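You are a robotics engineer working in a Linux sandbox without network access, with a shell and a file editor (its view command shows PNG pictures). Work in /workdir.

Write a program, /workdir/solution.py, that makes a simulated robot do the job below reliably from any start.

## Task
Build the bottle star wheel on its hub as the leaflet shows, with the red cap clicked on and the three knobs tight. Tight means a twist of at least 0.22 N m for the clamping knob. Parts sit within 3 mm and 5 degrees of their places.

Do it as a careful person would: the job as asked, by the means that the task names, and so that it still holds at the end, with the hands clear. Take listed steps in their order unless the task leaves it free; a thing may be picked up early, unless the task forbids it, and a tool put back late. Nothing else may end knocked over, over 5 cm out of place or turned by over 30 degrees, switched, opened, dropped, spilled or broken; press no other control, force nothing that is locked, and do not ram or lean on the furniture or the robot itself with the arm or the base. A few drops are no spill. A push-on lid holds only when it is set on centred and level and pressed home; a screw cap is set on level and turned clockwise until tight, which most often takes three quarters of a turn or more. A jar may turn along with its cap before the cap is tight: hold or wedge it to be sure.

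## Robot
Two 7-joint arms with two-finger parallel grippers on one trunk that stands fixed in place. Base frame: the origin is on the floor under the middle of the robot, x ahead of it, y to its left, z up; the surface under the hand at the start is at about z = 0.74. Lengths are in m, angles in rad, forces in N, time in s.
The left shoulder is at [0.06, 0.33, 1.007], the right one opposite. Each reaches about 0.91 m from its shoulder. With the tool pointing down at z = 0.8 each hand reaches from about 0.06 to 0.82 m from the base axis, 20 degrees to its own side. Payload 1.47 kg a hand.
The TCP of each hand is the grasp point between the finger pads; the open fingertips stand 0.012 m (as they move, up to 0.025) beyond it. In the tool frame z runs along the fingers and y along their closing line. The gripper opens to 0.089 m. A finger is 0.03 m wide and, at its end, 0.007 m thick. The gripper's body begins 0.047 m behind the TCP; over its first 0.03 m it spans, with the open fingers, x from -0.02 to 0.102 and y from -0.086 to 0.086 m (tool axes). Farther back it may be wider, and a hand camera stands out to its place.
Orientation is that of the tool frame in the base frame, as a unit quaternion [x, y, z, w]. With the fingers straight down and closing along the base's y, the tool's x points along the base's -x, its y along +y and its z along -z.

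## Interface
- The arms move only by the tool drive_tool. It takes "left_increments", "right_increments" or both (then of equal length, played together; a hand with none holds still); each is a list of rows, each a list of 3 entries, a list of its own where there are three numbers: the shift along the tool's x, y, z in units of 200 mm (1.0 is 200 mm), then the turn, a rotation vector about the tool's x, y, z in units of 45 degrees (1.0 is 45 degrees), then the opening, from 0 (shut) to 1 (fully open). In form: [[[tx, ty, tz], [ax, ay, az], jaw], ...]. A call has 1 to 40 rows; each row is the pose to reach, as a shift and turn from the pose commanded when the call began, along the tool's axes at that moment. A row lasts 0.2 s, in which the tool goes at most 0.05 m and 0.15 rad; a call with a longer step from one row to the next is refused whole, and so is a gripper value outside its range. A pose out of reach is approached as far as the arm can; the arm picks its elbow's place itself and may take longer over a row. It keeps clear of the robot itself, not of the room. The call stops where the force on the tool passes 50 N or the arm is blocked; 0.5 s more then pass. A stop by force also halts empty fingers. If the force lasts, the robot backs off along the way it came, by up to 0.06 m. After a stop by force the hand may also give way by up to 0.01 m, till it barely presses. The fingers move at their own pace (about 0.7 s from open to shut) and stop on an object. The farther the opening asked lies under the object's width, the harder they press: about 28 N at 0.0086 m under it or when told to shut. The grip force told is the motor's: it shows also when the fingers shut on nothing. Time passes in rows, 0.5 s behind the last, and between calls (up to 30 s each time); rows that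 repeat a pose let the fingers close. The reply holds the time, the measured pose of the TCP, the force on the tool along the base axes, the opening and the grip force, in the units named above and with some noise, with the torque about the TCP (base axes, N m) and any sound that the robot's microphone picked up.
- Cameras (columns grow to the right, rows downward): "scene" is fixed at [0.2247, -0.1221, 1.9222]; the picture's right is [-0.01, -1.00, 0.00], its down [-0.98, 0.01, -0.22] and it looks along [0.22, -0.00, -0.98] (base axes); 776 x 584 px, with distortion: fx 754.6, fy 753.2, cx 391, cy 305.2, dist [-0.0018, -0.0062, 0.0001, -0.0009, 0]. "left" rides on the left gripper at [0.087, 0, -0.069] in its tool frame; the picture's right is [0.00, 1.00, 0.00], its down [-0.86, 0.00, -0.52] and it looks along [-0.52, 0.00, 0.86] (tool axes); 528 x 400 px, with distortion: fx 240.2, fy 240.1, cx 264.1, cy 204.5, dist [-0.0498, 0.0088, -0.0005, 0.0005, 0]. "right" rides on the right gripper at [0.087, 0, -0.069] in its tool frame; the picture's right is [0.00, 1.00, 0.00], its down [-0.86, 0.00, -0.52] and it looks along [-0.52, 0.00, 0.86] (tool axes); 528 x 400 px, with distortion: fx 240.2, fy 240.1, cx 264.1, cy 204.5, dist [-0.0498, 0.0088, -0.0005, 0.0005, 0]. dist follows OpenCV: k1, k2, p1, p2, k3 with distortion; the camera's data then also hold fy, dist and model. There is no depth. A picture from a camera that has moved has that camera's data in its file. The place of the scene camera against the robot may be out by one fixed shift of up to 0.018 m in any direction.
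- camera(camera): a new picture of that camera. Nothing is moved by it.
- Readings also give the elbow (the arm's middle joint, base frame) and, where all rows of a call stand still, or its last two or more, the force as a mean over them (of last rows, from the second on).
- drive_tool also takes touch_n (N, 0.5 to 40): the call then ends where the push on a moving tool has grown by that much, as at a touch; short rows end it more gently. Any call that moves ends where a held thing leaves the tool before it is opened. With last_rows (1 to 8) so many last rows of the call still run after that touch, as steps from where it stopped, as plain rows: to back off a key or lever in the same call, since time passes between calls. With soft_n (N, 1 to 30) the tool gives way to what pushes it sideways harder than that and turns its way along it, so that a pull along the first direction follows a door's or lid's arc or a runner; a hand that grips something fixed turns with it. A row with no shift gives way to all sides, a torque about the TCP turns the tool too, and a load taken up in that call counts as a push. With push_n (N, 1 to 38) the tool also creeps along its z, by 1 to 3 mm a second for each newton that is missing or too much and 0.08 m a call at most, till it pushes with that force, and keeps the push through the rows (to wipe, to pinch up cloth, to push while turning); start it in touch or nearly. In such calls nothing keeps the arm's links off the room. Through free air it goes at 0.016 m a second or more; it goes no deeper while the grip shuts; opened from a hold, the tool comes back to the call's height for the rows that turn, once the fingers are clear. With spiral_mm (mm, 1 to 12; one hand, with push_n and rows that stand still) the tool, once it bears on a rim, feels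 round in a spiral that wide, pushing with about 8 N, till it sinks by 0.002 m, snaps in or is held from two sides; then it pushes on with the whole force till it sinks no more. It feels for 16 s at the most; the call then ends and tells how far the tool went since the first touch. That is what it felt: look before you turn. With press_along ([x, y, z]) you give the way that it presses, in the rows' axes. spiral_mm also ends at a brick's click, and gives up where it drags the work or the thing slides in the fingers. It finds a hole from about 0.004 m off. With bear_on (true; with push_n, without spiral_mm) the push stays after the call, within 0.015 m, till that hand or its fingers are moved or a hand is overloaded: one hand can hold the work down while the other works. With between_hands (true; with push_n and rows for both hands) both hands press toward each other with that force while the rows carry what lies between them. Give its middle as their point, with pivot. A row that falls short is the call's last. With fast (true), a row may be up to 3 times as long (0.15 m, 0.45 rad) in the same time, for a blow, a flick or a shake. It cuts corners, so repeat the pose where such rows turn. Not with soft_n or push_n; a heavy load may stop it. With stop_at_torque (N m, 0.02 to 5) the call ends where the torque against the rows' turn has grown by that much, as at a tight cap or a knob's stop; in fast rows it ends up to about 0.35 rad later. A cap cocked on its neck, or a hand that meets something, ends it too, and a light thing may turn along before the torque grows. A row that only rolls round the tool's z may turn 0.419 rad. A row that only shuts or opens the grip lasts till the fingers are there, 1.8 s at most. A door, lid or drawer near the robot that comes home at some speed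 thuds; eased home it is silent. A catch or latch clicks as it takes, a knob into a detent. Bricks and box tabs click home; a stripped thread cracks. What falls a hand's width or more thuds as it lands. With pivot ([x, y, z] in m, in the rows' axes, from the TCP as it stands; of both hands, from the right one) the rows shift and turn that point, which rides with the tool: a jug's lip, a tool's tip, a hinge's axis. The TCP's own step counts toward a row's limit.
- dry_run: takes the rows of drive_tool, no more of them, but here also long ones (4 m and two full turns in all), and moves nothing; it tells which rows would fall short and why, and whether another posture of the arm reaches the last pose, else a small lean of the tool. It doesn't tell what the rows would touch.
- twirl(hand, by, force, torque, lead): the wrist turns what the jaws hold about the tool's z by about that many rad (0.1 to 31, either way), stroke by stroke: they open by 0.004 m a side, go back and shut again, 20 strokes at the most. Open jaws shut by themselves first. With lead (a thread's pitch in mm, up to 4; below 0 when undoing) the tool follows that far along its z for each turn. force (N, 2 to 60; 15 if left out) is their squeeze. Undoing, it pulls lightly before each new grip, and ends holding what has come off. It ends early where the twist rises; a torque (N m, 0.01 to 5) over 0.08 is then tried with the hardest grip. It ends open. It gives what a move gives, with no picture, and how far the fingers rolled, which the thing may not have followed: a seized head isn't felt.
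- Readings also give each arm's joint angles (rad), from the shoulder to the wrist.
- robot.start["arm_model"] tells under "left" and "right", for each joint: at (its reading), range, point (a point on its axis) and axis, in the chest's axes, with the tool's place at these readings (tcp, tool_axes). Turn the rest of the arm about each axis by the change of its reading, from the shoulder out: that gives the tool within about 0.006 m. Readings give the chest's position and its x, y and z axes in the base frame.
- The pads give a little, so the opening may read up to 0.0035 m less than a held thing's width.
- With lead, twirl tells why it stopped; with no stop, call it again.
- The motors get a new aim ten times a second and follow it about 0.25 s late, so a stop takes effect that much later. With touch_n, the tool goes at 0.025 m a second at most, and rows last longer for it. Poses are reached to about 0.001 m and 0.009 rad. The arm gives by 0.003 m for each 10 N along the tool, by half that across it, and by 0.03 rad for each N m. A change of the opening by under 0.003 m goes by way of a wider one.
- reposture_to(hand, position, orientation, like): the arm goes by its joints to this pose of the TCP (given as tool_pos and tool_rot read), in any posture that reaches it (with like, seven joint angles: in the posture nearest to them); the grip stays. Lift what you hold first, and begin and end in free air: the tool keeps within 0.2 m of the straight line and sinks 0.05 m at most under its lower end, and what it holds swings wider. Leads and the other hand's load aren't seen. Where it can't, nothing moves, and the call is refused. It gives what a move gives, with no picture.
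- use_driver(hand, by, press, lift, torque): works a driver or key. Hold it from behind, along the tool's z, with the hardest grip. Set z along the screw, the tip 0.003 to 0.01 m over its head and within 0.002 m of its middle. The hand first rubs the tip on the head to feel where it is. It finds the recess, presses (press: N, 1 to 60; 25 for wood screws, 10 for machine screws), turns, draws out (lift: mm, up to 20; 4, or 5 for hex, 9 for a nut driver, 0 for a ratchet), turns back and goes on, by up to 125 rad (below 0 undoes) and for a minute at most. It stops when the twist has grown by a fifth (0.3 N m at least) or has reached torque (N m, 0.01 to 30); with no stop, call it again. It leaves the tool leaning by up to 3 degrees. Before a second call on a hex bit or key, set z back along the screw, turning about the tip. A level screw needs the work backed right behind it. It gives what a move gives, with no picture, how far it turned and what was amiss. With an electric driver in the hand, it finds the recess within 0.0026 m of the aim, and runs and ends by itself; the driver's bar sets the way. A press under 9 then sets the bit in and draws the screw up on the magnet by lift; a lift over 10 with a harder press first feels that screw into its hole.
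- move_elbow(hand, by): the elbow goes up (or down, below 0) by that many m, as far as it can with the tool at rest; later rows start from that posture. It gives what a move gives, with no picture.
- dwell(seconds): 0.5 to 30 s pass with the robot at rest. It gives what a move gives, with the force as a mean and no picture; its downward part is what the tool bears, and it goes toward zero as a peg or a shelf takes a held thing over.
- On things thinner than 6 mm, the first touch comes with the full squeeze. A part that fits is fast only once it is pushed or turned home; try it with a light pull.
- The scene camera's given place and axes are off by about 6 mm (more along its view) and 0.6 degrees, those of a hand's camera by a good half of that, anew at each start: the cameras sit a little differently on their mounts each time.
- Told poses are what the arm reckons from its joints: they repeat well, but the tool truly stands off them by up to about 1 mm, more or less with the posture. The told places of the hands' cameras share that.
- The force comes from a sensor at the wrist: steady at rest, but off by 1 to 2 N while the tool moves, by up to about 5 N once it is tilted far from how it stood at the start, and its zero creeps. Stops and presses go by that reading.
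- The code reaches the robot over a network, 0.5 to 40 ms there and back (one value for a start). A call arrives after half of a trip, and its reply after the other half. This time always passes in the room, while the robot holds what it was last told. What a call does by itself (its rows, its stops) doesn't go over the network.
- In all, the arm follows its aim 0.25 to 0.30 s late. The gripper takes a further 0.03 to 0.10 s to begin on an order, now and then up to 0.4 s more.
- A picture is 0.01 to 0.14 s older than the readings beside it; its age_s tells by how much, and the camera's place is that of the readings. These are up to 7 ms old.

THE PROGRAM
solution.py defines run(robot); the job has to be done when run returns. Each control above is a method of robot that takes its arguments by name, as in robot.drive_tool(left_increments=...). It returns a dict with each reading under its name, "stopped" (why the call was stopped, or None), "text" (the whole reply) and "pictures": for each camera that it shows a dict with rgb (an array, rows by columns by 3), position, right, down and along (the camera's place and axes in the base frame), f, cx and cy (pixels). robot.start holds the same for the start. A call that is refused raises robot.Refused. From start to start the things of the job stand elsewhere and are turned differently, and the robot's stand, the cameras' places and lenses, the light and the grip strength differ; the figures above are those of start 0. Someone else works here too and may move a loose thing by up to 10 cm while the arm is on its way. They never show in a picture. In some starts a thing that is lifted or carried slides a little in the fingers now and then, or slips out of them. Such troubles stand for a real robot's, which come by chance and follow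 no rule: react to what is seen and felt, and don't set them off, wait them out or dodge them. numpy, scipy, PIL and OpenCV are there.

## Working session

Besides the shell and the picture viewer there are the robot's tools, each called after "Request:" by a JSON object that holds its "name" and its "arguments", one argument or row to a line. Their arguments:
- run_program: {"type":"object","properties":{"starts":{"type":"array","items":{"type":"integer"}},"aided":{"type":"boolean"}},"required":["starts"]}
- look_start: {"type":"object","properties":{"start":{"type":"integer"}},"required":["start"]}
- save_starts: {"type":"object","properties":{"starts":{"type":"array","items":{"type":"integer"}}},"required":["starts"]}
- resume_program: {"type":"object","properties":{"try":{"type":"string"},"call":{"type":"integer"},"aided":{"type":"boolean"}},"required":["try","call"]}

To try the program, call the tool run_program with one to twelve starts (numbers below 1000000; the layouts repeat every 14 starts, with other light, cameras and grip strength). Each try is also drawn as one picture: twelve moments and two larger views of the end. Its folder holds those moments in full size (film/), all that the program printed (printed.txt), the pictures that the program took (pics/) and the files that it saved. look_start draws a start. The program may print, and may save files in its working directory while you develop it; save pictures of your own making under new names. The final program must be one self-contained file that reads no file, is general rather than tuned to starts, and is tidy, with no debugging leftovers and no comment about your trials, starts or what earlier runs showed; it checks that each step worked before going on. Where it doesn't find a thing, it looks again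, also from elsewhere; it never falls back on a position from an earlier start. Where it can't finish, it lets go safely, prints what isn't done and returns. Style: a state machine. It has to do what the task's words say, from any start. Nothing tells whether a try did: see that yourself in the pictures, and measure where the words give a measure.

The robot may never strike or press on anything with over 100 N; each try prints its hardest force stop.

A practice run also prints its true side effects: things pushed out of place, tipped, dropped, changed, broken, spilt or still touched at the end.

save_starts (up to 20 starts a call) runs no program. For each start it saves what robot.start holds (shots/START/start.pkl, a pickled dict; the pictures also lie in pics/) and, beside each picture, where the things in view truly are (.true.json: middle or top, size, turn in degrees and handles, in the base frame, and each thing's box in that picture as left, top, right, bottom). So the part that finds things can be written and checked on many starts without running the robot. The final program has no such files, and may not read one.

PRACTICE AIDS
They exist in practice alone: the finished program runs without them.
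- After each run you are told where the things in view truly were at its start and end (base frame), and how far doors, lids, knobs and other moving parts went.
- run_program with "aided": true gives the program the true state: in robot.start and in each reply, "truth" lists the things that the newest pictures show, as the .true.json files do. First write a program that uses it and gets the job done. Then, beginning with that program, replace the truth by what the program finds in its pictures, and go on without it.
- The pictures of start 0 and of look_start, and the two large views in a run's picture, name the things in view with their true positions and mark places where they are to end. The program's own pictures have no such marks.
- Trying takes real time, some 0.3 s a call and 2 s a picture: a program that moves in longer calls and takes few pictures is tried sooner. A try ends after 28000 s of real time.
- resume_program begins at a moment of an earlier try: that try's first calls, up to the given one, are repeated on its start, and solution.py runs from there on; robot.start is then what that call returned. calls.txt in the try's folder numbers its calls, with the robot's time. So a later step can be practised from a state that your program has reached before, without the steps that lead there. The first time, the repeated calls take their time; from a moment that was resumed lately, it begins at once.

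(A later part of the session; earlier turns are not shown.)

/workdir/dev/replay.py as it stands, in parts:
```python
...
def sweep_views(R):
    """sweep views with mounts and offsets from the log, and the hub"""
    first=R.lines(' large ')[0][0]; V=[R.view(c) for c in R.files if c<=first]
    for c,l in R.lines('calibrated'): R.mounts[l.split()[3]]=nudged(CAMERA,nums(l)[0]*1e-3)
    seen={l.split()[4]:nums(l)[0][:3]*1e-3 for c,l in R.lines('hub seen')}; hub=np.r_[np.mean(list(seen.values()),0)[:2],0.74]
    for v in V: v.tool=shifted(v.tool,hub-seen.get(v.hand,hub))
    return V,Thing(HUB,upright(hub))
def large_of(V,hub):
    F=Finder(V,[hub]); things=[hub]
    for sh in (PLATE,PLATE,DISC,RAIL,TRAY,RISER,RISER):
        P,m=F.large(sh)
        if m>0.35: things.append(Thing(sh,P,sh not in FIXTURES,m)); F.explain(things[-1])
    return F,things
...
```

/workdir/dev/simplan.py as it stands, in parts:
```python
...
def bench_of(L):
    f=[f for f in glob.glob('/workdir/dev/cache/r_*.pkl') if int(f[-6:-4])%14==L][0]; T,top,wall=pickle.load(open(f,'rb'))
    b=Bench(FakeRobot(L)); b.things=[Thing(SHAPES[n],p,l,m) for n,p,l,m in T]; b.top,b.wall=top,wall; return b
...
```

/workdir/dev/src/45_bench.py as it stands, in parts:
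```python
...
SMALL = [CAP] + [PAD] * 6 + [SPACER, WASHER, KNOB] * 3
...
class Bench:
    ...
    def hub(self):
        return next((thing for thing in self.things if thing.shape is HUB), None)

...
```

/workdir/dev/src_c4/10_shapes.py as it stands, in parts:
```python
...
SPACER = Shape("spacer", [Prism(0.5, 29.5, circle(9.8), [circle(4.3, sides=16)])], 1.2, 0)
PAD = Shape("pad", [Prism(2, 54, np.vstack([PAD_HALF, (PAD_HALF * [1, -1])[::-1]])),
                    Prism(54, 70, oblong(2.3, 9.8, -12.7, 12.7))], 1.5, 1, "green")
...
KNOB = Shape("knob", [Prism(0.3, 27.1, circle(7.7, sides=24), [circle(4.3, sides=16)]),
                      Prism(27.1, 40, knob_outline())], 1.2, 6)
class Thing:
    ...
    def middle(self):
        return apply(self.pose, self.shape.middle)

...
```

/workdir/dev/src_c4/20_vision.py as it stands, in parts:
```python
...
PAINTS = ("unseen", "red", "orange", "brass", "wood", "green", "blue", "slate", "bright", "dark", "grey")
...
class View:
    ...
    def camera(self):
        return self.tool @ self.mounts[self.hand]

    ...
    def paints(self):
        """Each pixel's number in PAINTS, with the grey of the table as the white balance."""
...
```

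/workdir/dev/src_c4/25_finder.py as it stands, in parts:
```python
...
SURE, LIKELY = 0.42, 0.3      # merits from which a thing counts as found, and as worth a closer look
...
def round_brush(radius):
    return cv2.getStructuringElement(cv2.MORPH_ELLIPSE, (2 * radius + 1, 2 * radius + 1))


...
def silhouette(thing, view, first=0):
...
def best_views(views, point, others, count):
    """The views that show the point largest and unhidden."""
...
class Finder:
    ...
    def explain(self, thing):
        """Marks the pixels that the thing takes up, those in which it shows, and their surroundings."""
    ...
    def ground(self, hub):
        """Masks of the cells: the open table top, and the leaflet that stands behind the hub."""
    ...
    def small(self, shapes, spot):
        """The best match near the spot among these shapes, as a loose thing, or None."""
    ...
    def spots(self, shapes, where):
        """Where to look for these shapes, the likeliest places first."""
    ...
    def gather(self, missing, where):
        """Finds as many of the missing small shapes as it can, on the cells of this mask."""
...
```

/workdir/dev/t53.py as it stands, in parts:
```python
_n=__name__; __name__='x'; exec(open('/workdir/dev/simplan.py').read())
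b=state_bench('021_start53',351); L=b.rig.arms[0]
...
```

```bash
cd /workdir; cat dev/prep.sh; ls dev/cache | grep '^r_' | tr '\n' ' '; cat > dev/cand.py <<'E'
# candidates for spacers/knobs in first sweeps, with features
_n=__name__; __name__='x'; exec(open('/workdir/dev/simplan.py').read())
def feats(t,views,others):
    ins=[];lum=[]
    for v in views:
        m=silhouette(t,v); 
        for o in others:
            if o.shape is PAD and np.linalg.norm(o.middle-v.camera[:3,3])<np.linalg.norm(t.middle-v.camera[:3,3]): m&=~silhouette(o,v)
        inner=(cv2.erode(m,round_brush(1))>0)&(v.clear>0); ring=(cv2.dilate(m,round_brush(5))>cv2.dilate(m,round_brush(2)))&(v.clear>0)
        if inner.sum()>30 and ring.sum()>30:
            ins.append(v.paints[inner]); y=v.tones[...,0]; lum.append((np.median(y[inner])/np.median(y[ring]),np.std(y[inner])/np.median(y[ring])))
    p=np.concatenate(ins) if ins else np.zeros(1); lum=np.array(lum or [(1,0)])
    return np.r_[[np.mean(p==PAINTS.index(n)) for n in ('dark','grey','bright','wood')],np.median(lum,0)]
for name in sys.argv[1:]:
    R=Run(name); V,hub=sweep_views(R); F,things=large_of(V,hub); top,wall=F.ground(hub.middle); where=cv2.dilate(np.uint8(top),round_brush(4))>0
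    F.gather([s for s in SMALL if s not in (SPACER,KNOB)],where)
    truth=[t for t in bench_of(R.start%14).things if t.shape in (SPACER,KNOB)]; out=[]
    for n,spot in enumerate(islice(F.spots((SPACER,KNOB),where),24)):
        t=F.small([SPACER,KNOB],spot); ev=0
        near=[x for x in truth if np.linalg.norm(x.middle[:2]-spot)<0.025]
        if t is None: out.append((n,spot,None,bool(near))); continue
        true=[x for x in truth if x.shape is t.shape and np.linalg.norm(x.middle-t.middle)<0.012]
        out.append((n,spot,t.shape.name,t.pose,t.merit,feats(t,best_views(V,t.middle,F.known,5),F.known),bool(true),bool(near)))
        if true and t.merit>LIKELY: F.explain(t); truth.remove(true[0])
    pickle.dump((out,[(t.shape.name,t.middle) for t in truth]),open(f'/workdir/dev/cache/c_{name}.pkl','wb')); print(name,len(out),'unfound',[(t.shape.name,(t.middle*1e3).round()) for t in truth],flush=True)
E
ls -d runs/019_* runs/02[01]_* | sed 's/runs\///' | grep -v -E 'start3[78]' | xargs -P 2 -n 3 env OMP_NUM_THREADS=1 OPENBLAS_NUM_THREADS=1 python3 dev/cand.py
```

```text
#!/bin/bash
# prep.sh script args... : split args over two processes
export OMP_NUM_THREADS=1 OPENBLAS_NUM_THREADS=1; cd /workdir; s=$1; shift; a=(); b=(); i=0
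for x in "$@"; do if (( i++ % 2 )); then b+=($x); else a+=($x); fi; done
python3 $s "${a[@]}" > /tmp/o1 2>&1 & python3 $s "${b[@]}" > /tmp/o2 2>&1; wait; cat /tmp/o1 /tmp/o2 | tr -s ' '
r_017_start15.pkl r_017_start16.pkl r_017_start18.pkl r_017_start19.pkl r_017_start20.pkl r_019_start28.pkl r_019_start31.pkl r_019_start35.pkl r_019_start36.pkl r_019_start37.pkl r_019_start38.pkl r_019_start39.pkl r_019_start40.pkl r_019_start41.pkl 019_start36 24 unfound []
019_start28 24 unfound []
019_start39 24 unfound []
019_start31 24 unfound []
019_start35 24 unfound []
019_start40 24 unfound []
019_start41 24 unfound []
020_start47 24 unfound []
020_start42 24 unfound []
020_start49 24 unfound []
020_start45 24 unfound []
020_start50 24 unfound []
020_start52 24 unfound []
021_start51 24 unfound []
020_start54 24 unfound []
021_start53 24 unfound [('knob', array([ 259., -250.,  765.]))]
021_start44 24 unfound []
021_start55 24 unfound []
021_start56 24 unfound []
021_start63 24 unfound []
Still running in the background as job /tmp/bash_jobs.1000/66b017ec7fac (pid 7243).
```

```bash
cd /workdir; ls; wc -l dev/src/*; ls dev dev/cache | head -150
```

```text
__pycache__
dev
pics
runs
shots
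solution.py
start0
view
    93 dev/src/00_head.py
   206 dev/src/10_shapes.py
   289 dev/src/20_vision.py
   359 dev/src/25_finder.py
   193 dev/src/30_arm.py
   428 dev/src/40_plan.py
   258 dev/src/45_bench.py
   416 dev/src/50_build.py
  2242 total
dev:
base0.py
base1.py
cache
cand.py
det.py
devhooks.py
dry1.py
dry2.py
dry3.py
dry4.py
dry5.py
e1.py
e2.py
e3.py
e4.py
ed.py
fuzz.py
kin0.py
ld.py
lg.sh
m1.py
measure_models.py
mk.sh
mont.py
mounts0.pkl
par.sh
prep.sh
rect.py
replay.py
rv.py
shapefit.py
simplan.py
sol_017.py
src
src_c3
src_c4
src_old
sv.py
t1.py
t2.py
t3.py
t4.py
t53.py
t56.py
tb.py
x_dry.py
x_elb.py

dev/cache:
all0.pkl
all1.pkl
all10.pkl
all11.pkl
all12.pkl
all13.pkl
all2.pkl
all3.pkl
all4.pkl
all5.pkl
all6.pkl
all7.pkl
all8.pkl
all9.pkl
c_019_start28.pkl
c_019_start31.pkl
c_019_start35.pkl
c_019_start36.pkl
c_019_start39.pkl
c_019_start40.pkl
c_019_start41.pkl
c_020_start42.pkl
c_020_start45.pkl
c_020_start47.pkl
c_020_start49.pkl
c_020_start50.pkl
c_020_start52.pkl
c_020_start54.pkl
c_021_start44.pkl
c_021_start51.pkl
c_021_start53.pkl
c_021_start55.pkl
c_021_start56.pkl
c_021_start63.pkl
dry.pkl
large0.pkl
large1.pkl
large10.pkl
large11.pkl
large12.pkl
large13.pkl
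large2.pkl
large3.pkl
large4.pkl
large5.pkl
large6.pkl
large7.pkl
large8.pkl
large9.pkl
m0.pkl
m1.pkl
m10.pkl
m11.pkl
m12.pkl
m13.pkl
m2.pkl
m3.pkl
m4.pkl
m5.pkl
m6.pkl
m7.pkl
m8.pkl
m9.pkl
r_017_start15.pkl
r_017_start16.pkl
r_017_start18.pkl
r_017_start19.pkl
r_017_start20.pkl
r_019_start28.pkl
r_019_start31.pkl
r_019_start35.pkl
r_019_start36.pkl
r_019_start37.pkl
r_019_start38.pkl
r_019_start39.pkl
r_019_start40.pkl
r_019_start41.pkl
```

```bash
cd /workdir/dev/src; cat 00_head.py 10_shapes.py
```

```text
"""Builds the bottle star wheel on its hub, in the order of the leaflet.

Every part is a stack of prisms.  The hand cameras fit these models to the edges in
their pictures; a planner picks grips that are clear of everything seen; a state
machine fetches each part, stands it upright if need be, fits it and checks it.
"""
from collections import Counter
from contextlib import suppress
from functools import cached_property, lru_cache
from itertools import chain, islice, product

import cv2
import numpy as np
from scipy import ndimage
from scipy.spatial.transform import Rotation

MM = 0.001
DEG = np.pi / 180
UP = np.array([0.0, 0.0, 1.0])
HANDS = ("left", "right")


class Trouble(Exception):
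    """A step did not go as planned; the state machine looks again and retries."""


# ---------------------------------------------------------------- poses (4 x 4)

def frame(position=(0, 0, 0), axes=None):
    pose = np.eye(4)
    pose[:3, 3] = position
    if axes is not None:
        pose[:3, :3] = axes
    return pose


def turned(vector):
    return cv2.Rodrigues(np.asarray(vector, float))[0]


def turn_of(axes):
    return Rotation.from_matrix(axes).as_rotvec()


def about(axis, angle):
    return frame(axes=turned(np.eye(3)["xyz".index(axis)] * angle))


def inverse(pose):
    return frame(-pose[:3, :3].T @ pose[:3, 3], pose[:3, :3].T)


def apply(pose, points):
    return np.asarray(points) @ pose[:3, :3].T + pose[:3, 3]


def shifted(pose, shift):
    return frame(pose[:3, 3] + shift, pose[:3, :3])


def nudged(pose, twist):
    """The pose shifted by twist[:3] and turned about its own origin by twist[3:]."""
    return frame(pose[:3, 3] + twist[:3], turned(twist[3:]) @ pose[:3, :3])


def twist_to(pose, goal):
    return np.r_[goal[:3, 3] - pose[:3, 3], turn_of(goal[:3, :3] @ pose[:3, :3].T)]


def unit(vectors):
    vectors = np.asarray(vectors, float)
    return vectors / np.maximum(np.linalg.norm(vectors, axis=-1, keepdims=True), 1e-12)


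def heading(pose):
    return np.arctan2(pose[1, 0], pose[0, 0])


def lean(pose):
    return np.arccos(np.clip(pose[2, 2], -1, 1))


def wrapped(angle, period=2 * np.pi):
    return (angle + period / 2) % period - period / 2


def upright(position, yaw=0.0):
    return frame(position) @ about("z", yaw)


def tool_down(position, yaw=0.0, tilt=0.0):
    """A tool pose; at yaw 0 the camera is on the robot's side, and a tilt raises it."""
    return upright(position, yaw) @ about("y", np.pi + tilt)


# ---------------------------------------------------------------- shapes

def circle(radius, centre=(0, 0), sides=32):
    angles = np.arange(sides) * 2 * np.pi / sides
    return np.c_[np.cos(angles), np.sin(angles)] * radius + centre


def oblong(x0, x1, y0, y1):
    return np.array([(x0, y0), (x1, y0), (x1, y1), (x0, y1)], float)


def spun(points, angle):
    return np.asarray(points, float) @ about("z", angle)[:2, :2].T


class Prism:
    """An outline with holes, drawn counter-clockwise in mm and raised from z0 to z1."""

    def __init__(self, z0, z1, outline, holes=()):
        self.z0, self.z1 = z0 * MM, z1 * MM
        self.loops = [np.asarray(outline) * MM] + [np.asarray(h)[::-1] * MM for h in holes]
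        low, high = self.loops[0].min(0), self.loops[0].max(0)
        self.centre = (low + high) / 2
        self.radius = np.linalg.norm(self.loops[0] - self.centre, axis=1).max()
        self.cell = max(0.2 * MM, (high - low).max() / 600)
        self.corner = low - 3 * MM
        size = np.ceil((high + 3 * MM - self.corner) / self.cell).astype(int)
        inside = np.zeros(size[::-1], np.uint8)
        cv2.fillPoly(inside, [np.round((l - self.corner) / self.cell * 16).astype(np.int32)
                              for l in self.loops], 1, shift=4)
        self.field = self.cell * (ndimage.distance_transform_edt(1 - inside)
                                  - ndimage.distance_transform_edt(inside) + inside)

    def flat_distance(self, xy):
        """Signed distance from the outline, below zero inside the material."""
        cells = (xy - self.corner) / self.cell
        held = np.clip(cells, 0, np.array(self.field.shape[::-1]) - 1)
        index = np.rint(held).astype(int)
        return (self.field[index[..., 1], index[..., 0]]
                + np.linalg.norm(cells - held, axis=-1) * self.cell)

    def distance(self, points):
        flat = self.flat_distance(points[..., :2])
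        high = np.maximum(self.z0 - points[..., 2], points[..., 2] - self.z1)
        return (np.hypot(np.maximum(flat, 0), np.maximum(high, 0))
                + np.minimum(np.maximum(flat, high), 0))

    def hides(self, points, eye):
        """Which of the points this prism hides from the eye."""
        ray = eye - points
        with np.errstate(divide="ignore", invalid="ignore"):
            ends = (np.array([self.z0 + 0.2 * MM, self.z1 - 0.2 * MM]) - points[:, 2:]) / ray[:, 2:]
            length = np.maximum(np.linalg.norm(ray[:, :2], axis=1), 1e-9)
            nearest = ((self.centre - points[:, :2]) * ray[:, :2]).sum(1) / length ** 2
            miss = np.linalg.norm(points[:, :2] + nearest[:, None] * ray[:, :2] - self.centre, axis=1)
            half = np.sqrt(self.radius ** 2 - miss ** 2) / length
            enter = np.maximum(np.maximum(ends.min(1), nearest - half), 0)
            leave = np.minimum(np.minimum(ends.max(1), nearest + half), 1)
        hidden = enter < leave
        if hidden.any():
            along = np.linspace(enter[hidden], leave[hidden], 12, axis=1)[..., None]
            path = points[hidden, None, :2] + along * ray[hidden, None, :2]
            hidden[hidden] = self.flat_distance(path).min(1) < -0.3 * MM - self.cell / 2
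        return hidden

    def walls(self, spacing):
        """Points along the outlines, with the direction and the outward normal there."""
        points, tangents = [], []
        for loop in self.loops:
            sides = np.roll(loop, -1, 0) - loop
            run = np.r_[0, np.cumsum(np.linalg.norm(sides, axis=1))]
            count = max(8, int(run[-1] / spacing))
            at = (np.arange(count) + 0.5) * run[-1] / count
            side = np.searchsorted(run, at) - 1
            tangents.append(unit(sides)[side])
            points.append(loop[side] + tangents[-1] * (at - run[side])[:, None])
        tangents = np.vstack(tangents)
        return np.vstack(points), tangents, np.c_[tangents[:, 1], -tangents[:, 0]]

    def edges(self, spacing):
        """Rows of: point, direction, the normals of the two faces, and whether it is a crease."""
        points, tangents, normals = self.walls(spacing)
        one = np.ones(len(points))
        rows = [np.c_[points, z * one, tangents, 0 * one, 0 * points, facing * one, normals, 0 * one, one]
                for z, facing in ((self.z0, -1), (self.z1, 1))]
        count = int((self.z1 - self.z0) / spacing)
        heights = self.z0 + (np.arange(count) + 0.5) * (self.z1 - self.z0) / max(count, 1)
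        for loop in self.loops:
            after = unit(np.roll(loop, -1, 0) - loop)[:, ::-1] * [1, -1]
            before = np.roll(after, 1, 0)
            crease = (after * before).sum(1) < 0.75
            one = np.ones(len(loop))
            rows += [np.c_[loop, z * one, 0 * loop, one, before, 0 * one, after, 0 * one, crease]
                     for z in heights]
        return np.vstack(rows)

    def skin(self, spacing):
        rim = self.walls(spacing)[0]
        heights = np.linspace(self.z0, self.z1, int((self.z1 - self.z0) / spacing) + 2)
        low, high = self.loops[0].min(0), self.loops[0].max(0)
        grid = np.mgrid[low[0]:high[0]:spacing, low[1]:high[1]:spacing].reshape(2, -1).T
        face = grid[self.flat_distance(grid) < 0]
        return np.vstack([np.c_[rim, np.full(len(rim), z)] for z in heights]
                         + [np.c_[face, np.full(len(face), z)] for z in (self.z0, self.z1)])


class Shape:
    """A rigid thing made of prisms; fold is its symmetry about z, 0 for a round thing."""

    def __init__(self, name, prisms, spacing, fold, colour=None):
        self.name, self.prisms, self.fold, self.colour = name, prisms, fold, colour
        edges = []
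        for prism in prisms:
            rows = prism.edges(spacing * MM)
            beside = rows[:, :3] + 0.4 * MM * (rows[:, 6:9] + rows[:, 9:12])
            flush = rows[:, :3] + 0.5 * MM * (rows[:, 6:9] - rows[:, 9:12])
            buried = np.zeros(len(rows), bool)
            for other in (p for p in prisms if p is not prism):
                step = other.distance(rows[:, :3] + 0.5 * MM * (rows[:, 6:9] + 2 * rows[:, 9:12]))
                buried |= (other.distance(flush) < 0) & (other.distance(beside) > 0) & (step < 1.2 * MM)
                buried |= other.distance(rows[:, :3] + 0.5 * MM * (rows[:, 9:12] - rows[:, 6:9])) < 0
            edges.append(rows[~buried])
        self.edges = np.vstack(edges)
        self.dense = np.vstack([p.skin(0.7 * MM) for p in prisms])
        self.skin = np.vstack([p.skin(2.5 * spacing * MM) for p in prisms])
        self.height = max(p.z1 for p in prisms)
        self.middle = np.array([0, 0, self.height / 2])
        self.radius = np.linalg.norm(self.dense[:, :2], axis=1).max()
        self.reach = np.linalg.norm(self.dense - self.middle, axis=1).max()

    def distance(self, points):
        return np.min([p.distance(points) for p in self.prisms], axis=0)

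    def hides(self, points, eye):
        hidden = np.zeros(len(points), bool)
        for prism in self.prisms:
            hidden[~hidden] = prism.hides(points[~hidden], eye)
        return hidden

    def resting(self, axes, spot, floor):
        """The pose with these axes that has its middle over the spot and touches the floor."""
        position = np.r_[spot[:2], 0] - axes @ self.middle
        position[2] = floor - (self.skin @ axes[2]).min() + self.prisms[0].z0 * max(axes[2, 2], 0)
        return frame(position, axes)


def plate_outline():
    angles = np.linspace(0.39, 1.205, 10)
    pocket = np.c_[117.76 - 45.23 * np.cos(angles), 45.23 * np.sin(angles)]
    half = np.vstack([[(58.9, 8.27), (65.7, 8.27), (65.7, 4.12), (72, 4.12), (72, 14.2)], pocket])
    sector = np.vstack([(half * [1, -1])[::-1], half, spun([(109.9, 0)], 30 * DEG)])
    return np.vstack([spun(sector, (30 + 60 * k) * DEG) for k in range(6)])


def knob_outline():
    angles = np.arange(48) * 2 * np.pi / 48
    return circle(1, sides=48) * (15.1 + 1.3 * np.cos(6 * angles))[:, None]


STUDS = circle(42, sides=3)
STUD_HOLES = [circle(3.9, centre, 16) for centre in circle(42, sides=6)]
PAD_HALF = np.array([(9.8, 12.7), (2.3, 12.7), (2.3, 3.6), (-4.6, 3.6), (-4.6, 7.9), (-10.5, 7.9)])

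PEGS = [(0, y) for y in (251, 201, 151, 98, 45, -8, -68, -131, -194)]
POCKETS = [(x, y) for x in (-30, 30) for y in (-55, 0, 55)]

HUB = Shape("hub", [Prism(0, 9, oblong(-74.2, 74.2, -74.2, 74.2)), Prism(23, 34.5, circle(67.5, sides=64)),
                    Prism(34.5, 109.2, circle(11.8)), Prism(109.2, 118.5, circle(7.4))]
            + [Prism(34.5, 110, circle(3.7, centre, 16)) for centre in STUDS]
            + [Prism(9, 13, circle(5, centre, 12)) for centre in oblong(-62, 62, -62, 62)], 2.5, 1)
RAIL = Shape("rail", [Prism(0, 7.5, oblong(-24.7, 24.7, -269.5, 269.5))]
             + [Prism(7.5, 17, circle(2.4, centre, 12)) for centre in PEGS], 3, 1, "wood")
TRAY = Shape("tray", [Prism(0, 4, oblong(-55, 55, -80, 80))]
             + [Prism(4, 18, oblong(-19, 19, -16.3, 16.3) + centre, [oblong(-15, 15, -12.3, 12.3) + centre])
                for centre in POCKETS], 3, 2, "wood")
RISER = Shape("riser", [Prism(0, 17, circle(54.6, sides=48))], 3, 0, "wood")
PLATE = Shape("star plate", [Prism(0.8, 12, plate_outline(), [circle(12.2)] + STUD_HOLES)], 2.5, 6, "orange")
SPACER = Shape("spacer", [Prism(0.5, 29.5, circle(9.8), [circle(4.3, sides=16)])], 1.2, 0)
PAD = Shape("pad", [Prism(2, 54, np.vstack([PAD_HALF, (PAD_HALF * [1, -1])[::-1]])),
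                    Prism(54, 70, oblong(2.3, 9.8, -12.7, 12.7))], 1.5, 1, "green")
DISC = Shape("clamp disc", [Prism(0.3, 5.3, circle(67.6, sides=64), [circle(12.5)] + STUD_HOLES),
                            Prism(5.3, 19, circle(19.4), [circle(12.5)])], 2.5, 6, "blue")
CAP = Shape("red cap", [Prism(0.4, 11, circle(14.6), [circle(7.7)]), Prism(11, 15.6, circle(14.6))], 1.5, 0, "red")
WASHER = Shape("washer", [Prism(0, 2.6, circle(10.6), [circle(4.8, sides=16)])], 1.2, 0, "brass")
KNOB = Shape("knob", [Prism(0.3, 27.1, circle(7.7, sides=24), [circle(4.3, sides=16)]),
                      Prism(27.1, 40, knob_outline())], 1.2, 6)


class Thing:
    """A shape at a pose; a loose thing is a part that is not on the hub yet."""

    def __init__(self, shape, pose, loose=False, merit=1.0):
        if shape in (PLATE, SPACER, WASHER) and pose[2, 2] < -0.2:
            pose = pose @ frame(2 * shape.middle) @ about("x", np.pi)
        self.shape, self.pose, self.loose, self.merit = shape, pose, loose, merit
        self.moves = 0

    @property
    def middle(self):
        return apply(self.pose, self.shape.middle)

    @property
    def skin(self):
        return apply(self.pose, self.shape.skin)
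```

```bash
cd /workdir/dev/src; cat 20_vision.py
```

```text
# ---------------------------------------------------------------- pictures

CAMERA = frame((0.0868, 0, -0.0691), np.array([(0, 1, 0), (-0.8559, 0, -0.5171), (-0.5171, 0, 0.8559)]).T)
CHROMA = 2.0      # weight of a step in colour against a step in brightness
HUES = {"green": (-0.91, -0.42), "orange": (0.76, -0.65), "blue": (-0.55, 0.84),
        "red": (0.95, -0.31), "brass": (0.45, -0.89), "wood": (0.60, -0.80)}
PAINTS = ("unseen", "red", "orange", "brass", "wood", "green", "blue", "slate", "bright", "dark", "grey")


def fingertip(opening):
    """How far the fingertips stand beyond the TCP."""
    return np.sqrt(0.055 ** 2 - (opening / 2 - 0.009) ** 2) - 0.030


def gripper_boxes(opening):
    """The hand as boxes along the tool's axes: rows of middle and half size, fingers first."""
    tip, inner = fingertip(opening), opening / 2
    boxes = []
    for side in (1, -1):
        for width, y0, y1, z0, z1 in ((0.0155, 0, 0.007, -0.011, 0), (0.016, 0, 0.014, -0.046, -0.011),
                                      (0.014, 0.002, 0.024, -0.058, -0.044), (0.009, 0, 0.038, -0.070, -0.054),
                                      (0.009, 0, 0.048, -0.095, -0.064)):
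            boxes.append((0, side * (inner + (y0 + y1) / 2), tip + (z0 + z1) / 2, width, (y1 - y0) / 2, (z1 - z0) / 2))
    boxes += [(0, 0, -0.061, 0.026, 0.052, 0.015), (0, 0, -0.13, 0.038, 0.054, 0.055),
              (0, 0, -0.24, 0.05, 0.05, 0.06), (-0.045, 0, -0.098, 0.012, 0.02, 0.02),
              (0.088, 0, -0.079, 0.02, 0.02, 0.021), (0.055, 0, -0.105, 0.02, 0.008, 0.02)]
    return np.array(boxes)


class View:
    """One picture of a hand camera, with the pose that the tool had."""

    def __init__(self, picture, hand, opening, mounts, offset=0):
        self.hand, self.opening, self.mounts = hand, opening, mounts
        axes = np.array([picture["right"], picture["down"], picture["along"]]).T
        self.tool = frame(np.add(picture["position"], offset), Rotation.from_matrix(axes).as_matrix()) @ inverse(CAMERA)
        self.focal = np.array([picture["f"], picture.get("fy", picture["f"])])
        self.centre = np.array([picture["cx"], picture["cy"]])
        self.lens = np.asarray(picture.get("dist", np.zeros(5)), float)
        self.rgb = np.ascontiguousarray(picture["rgb"])
        self.size = np.array(self.rgb.shape[1::-1])
        tones = cv2.cvtColor(self.rgb, cv2.COLOR_RGB2YCrCb).astype(np.float32)
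        tones[..., 1:] = (tones[..., 1:] - 128) * CHROMA
        self.tones = cv2.GaussianBlur(tones, (0, 0), 0.7)
        self.clear = self._clear_of_hand()

    @property
    def camera(self):
        return self.tool @ self.mounts[self.hand]

    def _pixels(self, local):
        depth = np.maximum(local[..., 2], 1e-3)
        x, y = np.clip(local[..., 0] / depth, -2, 2), np.clip(local[..., 1] / depth, -2, 2)
        k1, k2, p1, p2, k3 = self.lens
        r2 = x * x + y * y
        gain = 1 + r2 * (k1 + r2 * (k2 + r2 * k3))
        bent = np.stack([x * gain + 2 * p1 * x * y + p2 * (r2 + 2 * x * x),
                         y * gain + p1 * (r2 + 2 * y * y) + 2 * p2 * x * y], -1)
        return bent * self.focal + self.centre

    def project(self, points):
        return self._pixels(apply(inverse(self.camera), points))

    def rays(self, pixels):
        matrix = np.array([(self.focal[0], 0, self.centre[0]), (0, self.focal[1], self.centre[1]), (0, 0, 1)])
        flat = cv2.undistortPoints(np.asarray(pixels, float).reshape(-1, 1, 2), matrix, self.lens)[:, 0]
        return np.c_[flat, np.ones(len(flat))] @ self.camera[:3, :3].T

    def at_height(self, pixels, height):
        rays, eye = self.rays(pixels), self.camera[:3, 3]
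        return eye + rays * (height - eye[2]) / np.minimum(rays[:, 2:], -1e-3)

    def _clear_of_hand(self):
        clear = np.ones(self.size[::-1], np.uint8)
        signs = np.array([(x, y, z) for x in (-1, 1) for y in (-1, 1) for z in (-1, 1)])
        for box in gripper_boxes(self.opening)[:11]:
            corners = apply(inverse(self.mounts[self.hand]), box[:3] + signs * (box[3:] + 1 * MM))
            hull = cv2.convexHull(self._pixels(corners).astype(np.int32))
            cv2.fillConvexPoly(clear, hull, 0)
        clear[[0, -1]] = 0
        clear[:, [0, -1]] = 0
        return cv2.erode(clear, np.ones((5, 5), np.uint8))

    def sample(self, image, pixels, how=cv2.INTER_LINEAR):
        flat = pixels.reshape(-1, 2).astype(np.float32)
        rows = np.zeros((-(-len(flat) // 1024) * 1024 or 1024, 2), np.float32)
        rows[:len(flat)] = flat
        values = cv2.remap(image, rows.reshape(-1, 1024, 2), None, how, borderMode=cv2.BORDER_REPLICATE)
        return values.reshape(-1, *image.shape[2:])[:len(flat)].reshape(*pixels.shape[:-1], *image.shape[2:])

    def sees(self, pixels):
        return self.sample(self.clear, pixels, cv2.INTER_NEAREST) > 0

    @cached_property
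    def paints(self):
        """Each pixel's number in PAINTS, with the grey of the table as the white balance."""
        rgb = cv2.GaussianBlur(self.rgb.astype(np.float32), (0, 0), 0.8)
        some = rgb[self.clear > 0][::7]
        top = some.max(1)
        grey = some[(top - some.min(1) < 0.25 * top) & (top > 30) & (top < 150)]
        balance = np.median(grey, 0) if len(grey) > 100 else np.float32(85)
        hue, depth, value = cv2.split(cv2.cvtColor(rgb / balance, cv2.COLOR_RGB2HSV))
        vivid = (depth > 0.25) & (depth * value > 0.15)
        tests = [self.clear == 0, vivid & ((hue < 13) | (hue > 330)),
                 vivid & (hue < np.minimum(22 + 20 * depth, 36)) & (depth > 0.45),
                 vivid & (hue > 43) & (hue < 75) & (depth > 0.5), vivid & (hue < 75), vivid & (hue < 180),
                 vivid & (depth > 0.42), (hue > 190) & (hue < 250) & (depth > 0.14) & (depth * value > 0.09),
                 value > 1.45, value < 0.58]
        return np.select(tests, range(len(tests)), len(tests)).astype(np.uint8)

    def painted(self, *names):
        return np.isin(self.paints, [PAINTS.index(name) for name in names])

    def _steps(self):
        """How clear a step runs through each pixel, in each of eight directions."""
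        level = np.sqrt((cv2.blur(self.tones[..., 0], (7, 7)) + 10) / 100)
        right, down = (cv2.Sobel(self.tones, -1, *order, scale=0.125) for order in ((1, 0), (0, 1)))
        across = [np.linalg.norm(np.float32(np.cos(a)) * right + np.float32(np.sin(a)) * down, axis=2) / level
                  for a in np.arange(8) * np.pi / 8]
        inner = cv2.erode(self.clear, np.ones((3, 3), np.uint8))
        return [np.clip((across[k] - 0.7 * across[k - 4] - 1.5) / 6, 0, 1) * inner for k in range(8)]

    @cached_property
    def edges(self):
        """How clear a step runs through each pixel, in per cent."""
        return np.uint8(100 * np.max(self._steps(), 0))

    @cached_property
    def guides(self):
        """The steps in per cent, widened and set against the clutter round them, for a coarse search."""
        wide = (cv2.GaussianBlur(cv2.dilate(step, np.ones((3, 3))), (0, 0), 1) for step in self._steps())
        return np.array([np.int8(100 * step - 70 * cv2.blur(step, (17, 17))) for step in wide])


# ---------------------------------------------------------------- fitting a model to edges

def hidden_by(things, points, eye):
    """Which points are hidden from the eye by any of the things."""
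    hidden = np.zeros(len(points), bool)
    if not len(points):
        return hidden
    target = points.mean(0)
    spread = np.linalg.norm(points - target, axis=1).max()
    for thing in things:
        offset, ray = thing.middle - target, eye - target
        share = np.clip(offset @ ray / (ray @ ray), 0, 1)
        if np.linalg.norm(offset - share * ray) < thing.shape.reach + spread:
            back = inverse(thing.pose)
            hidden |= thing.shape.hides(apply(back, points), apply(back, eye))
    return hidden


class Outline:
    """The edges of a shape that show in a view, and the steps in the picture near each."""

    def __init__(self, shape, pose, view, others=(), reach=0):
        self.view, self.shape = view, shape
        eye = apply(inverse(pose), view.camera[:3, 3])
        rows = shape.edges
        sight = unit(eye - rows[:, :3])
        first, second = (rows[:, 6:9] * sight).sum(1), (rows[:, 9:12] * sight).sum(1)
        rim = first * second < 0
        showing = rim | ((rows[:, 12] > 0) & (np.minimum(first, second) > 0.12))
        rows, rim, sight = rows[showing], rim[showing], sight[showing]
        outward = unit(rows[:, 6:9] + rows[:, 9:12])
        showing = ~shape.hides(rows[:, :3] + 0.1 * MM * outward, eye)
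        points = apply(pose, rows[:, :3])
        pixels = view.project(points)
        along = view.project(apply(pose, rows[:, :3] + MM * rows[:, 3:6])) - pixels
        across = view.project(apply(pose, rows[:, :3] + MM * outward)) - pixels
        scale = view.focal[0] * MM / np.linalg.norm(eye)
        showing &= view.sees(pixels) & (np.linalg.norm(along, axis=1) > 0.25 * scale)
        showing[showing] = ~hidden_by(others, points[showing], view.camera[:3, 3])
        along = unit(along[showing])
        normals = np.c_[along[:, 1], -along[:, 0]]
        self.normals = normals * np.where((normals * across[showing]).sum(1) < 0, -1, 1)[:, None]
        self.points, self.pixels = rows[showing, :3], pixels[showing]
        if reach:
            side = unit(np.cross(rows[showing, 3:6], sight[showing]))
            side *= np.sign((side * outward[showing]).sum(1))[:, None]
            beyond = self.points + side * 2.0 * MM / scale - 0.3 * sight[showing] * np.linalg.norm(eye)
            self.border = rim[showing] & ~shape.hides(beyond, eye)
            self._find_steps(along, shape.colour, reach)

    def _find_steps(self, along, colour, reach):
        """The three best steps across each edge: their offsets in pixels and their strengths."""
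        offsets = np.arange(-reach - 1.5, reach + 1.6, 0.5)
        line = self.pixels[:, None] + offsets[:, None] * self.normals[:, None]
        tones = sum(self.view.sample(self.view.tones, line + k * along[:, None]) for k in (-1, 0, 1)) / 3
        change = (tones[:, 2:] - tones[:, :-2])
        level = np.sqrt((tones[..., 0].mean(1, keepdims=True) + 10) / 100)
        strength = np.linalg.norm(change, axis=2) / level
        if colour:
            fading = -(change[..., 1:] @ np.array(HUES[colour])) / level
            leaving = strength * np.clip(fading / 2.5, 0, 1)
            strength = np.where(self.border[:, None], leaving, strength)
        strength *= self.view.sees(line[:, 1:-1])
        left, middle, right = strength[:, :-2], strength[:, 1:-1], strength[:, 2:]
        peaks = np.where((middle > left) & (middle >= right), middle, 0)
        best = np.argsort(-peaks, axis=1)[:, :3]
        left, middle, right, self.strengths = (np.take_along_axis(a, best, 1) for a in (left, middle, right, peaks))
        self.offsets = offsets[2:-2][best] + 0.25 * (left - right) / np.minimum(left - 2 * middle + right, -1e-6)

    def match(self, pose, width):
        """Residual in pixels and weight of each edge point at this pose."""
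        moved = ((self.view.project(apply(pose, self.points)) - self.pixels) * self.normals).sum(1)
        residuals = self.offsets - moved[:, None]
        quality = np.clip((self.strengths - 2.0) / 8.0, 0, 1) * (1 + 0.3 * np.clip(self.strengths / 40, 0, 1)) / 1.3
        weights = quality / (1 + (residuals / width) ** 2) ** 2
        best = weights.argmax(1)[:, None]
        return np.take_along_axis(residuals, best, 1)[:, 0], np.take_along_axis(weights, best, 1)[:, 0]

    def slopes(self, pose):
        """Pixels across each edge per metre that its point moves."""
        camera = self.view.camera
        local = apply(inverse(camera) @ pose, self.points)
        depth = local[:, 2:]
        flat = np.c_[self.normals, -(self.normals * local[:, :2] / depth).sum(1)]
        return flat * self.view.focal[0] / depth @ camera[:3, :3].T

    def equations(self, pose, width):
        """Normal equations for the twist of the shape, allowing for the arm's error and a blurred size."""
        residuals, weights = self.match(pose, width)
        slopes = self.slopes(pose)
        jacobian = np.c_[slopes, np.cross(self.points @ pose[:3, :3].T, slopes)]
        weights = weights / (1 + weights.sum() / 150) / 0.4 ** 2
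        matrix = jacobian.T @ (jacobian * weights[:, None])
        depth = np.r_[apply(pose, self.shape.middle) - self.view.camera[:3, 3], 0, 0, 0] * 0.3 * MM / self.shape.reach
        spread = np.diag(np.array([0.15 * MM] * 3 + [0.001] * 3) ** 2) + np.outer(depth, depth)
        soften = np.linalg.inv(np.eye(6) + matrix @ spread)
        return soften @ matrix, soften @ jacobian.T @ (residuals * weights)


def doubt(shift, tilt, spin=None, height=None):
    """How firmly a fit is tied to its first pose, from spreads in mm and degrees."""
    spreads = [shift * MM, shift * MM, (height or shift) * MM, tilt * DEG, tilt * DEG, (spin or tilt) * DEG]
    return np.diag(1 / np.array(spreads) ** 2)


def fit(shape, pose, views, others=(), prior=None, reaches=(6, 3, 2)):
    """Refines a pose on the edges in the views; gives the pose and the share of edges found."""
    start = pose
    prior = doubt(15, 20) if prior is None else prior
    for reach in reaches:
        outlines = [Outline(shape, pose, view, others, reach) for view in views]
        outlines = [o for o in outlines if len(o.points) > 5]
        for width in (reach, reach * 0.6, reach * 0.4, reach * 0.4):
            matrix, vector = prior.copy(), prior @ twist_to(pose, start)
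            for outline in outlines:
                part = outline.equations(pose, width)
                matrix, vector = matrix + part[0], vector + part[1]
            pose = nudged(pose, np.linalg.solve(matrix, vector))
    return pose, agreement(outlines, pose)


def agreement(outlines, pose):
    weights = [o.match(pose, 1.5)[1] for o in outlines]
    return sum(w.sum() for w in weights) / (sum(len(w) for w in weights) + 10)


def calibrate(shape, pose, views, others=()):
    """Finds how the cameras really sit on the hands from views of one thing at rest."""
    mounts = views[0].mounts
    hands = sorted({view.hand for view in views})
    size = 6 + 6 * len(hands)
    for reach in (9, 6, 3, 2, 2):
        outlines = [Outline(shape, pose, view, others, reach) for view in views]
        for width in (reach, reach * 0.6, reach * 0.4):
            matrix, vector = np.zeros((size, size)), np.zeros(size)
            matrix[:6, :6] = doubt(20, 20)
            for outline in outlines:
                view, k = outline.view, 6 + 6 * hands.index(outline.view.hand)
                axes, arm = view.tool[:3, :3], pose[:3, 3] - view.camera[:3, 3]
                link = np.zeros((6, size))
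                link[:, :6] = np.eye(6)
                link[:3, k:k + 3] = link[3:, k + 3:k + 6] = -axes
                link[:3, k + 3:k + 6] = np.cross(arm, axes.T).T
                part = outline.equations(pose, width)
                matrix, vector = matrix + link.T @ part[0] @ link, vector + link.T @ part[1]
            for k, hand in zip(range(6, size, 6), hands):
                matrix[k:k + 6, k:k + 6] += doubt(3, 0.4)
                vector[k:k + 6] += doubt(3, 0.4) @ twist_to(mounts[hand], CAMERA)
            step = np.linalg.solve(matrix, vector)
            pose = nudged(pose, step[:6])
            for k, hand in zip(range(6, size, 6), hands):
                mounts[hand] = nudged(mounts[hand], step[k:k + 6])
    return pose, agreement(outlines, pose)
```

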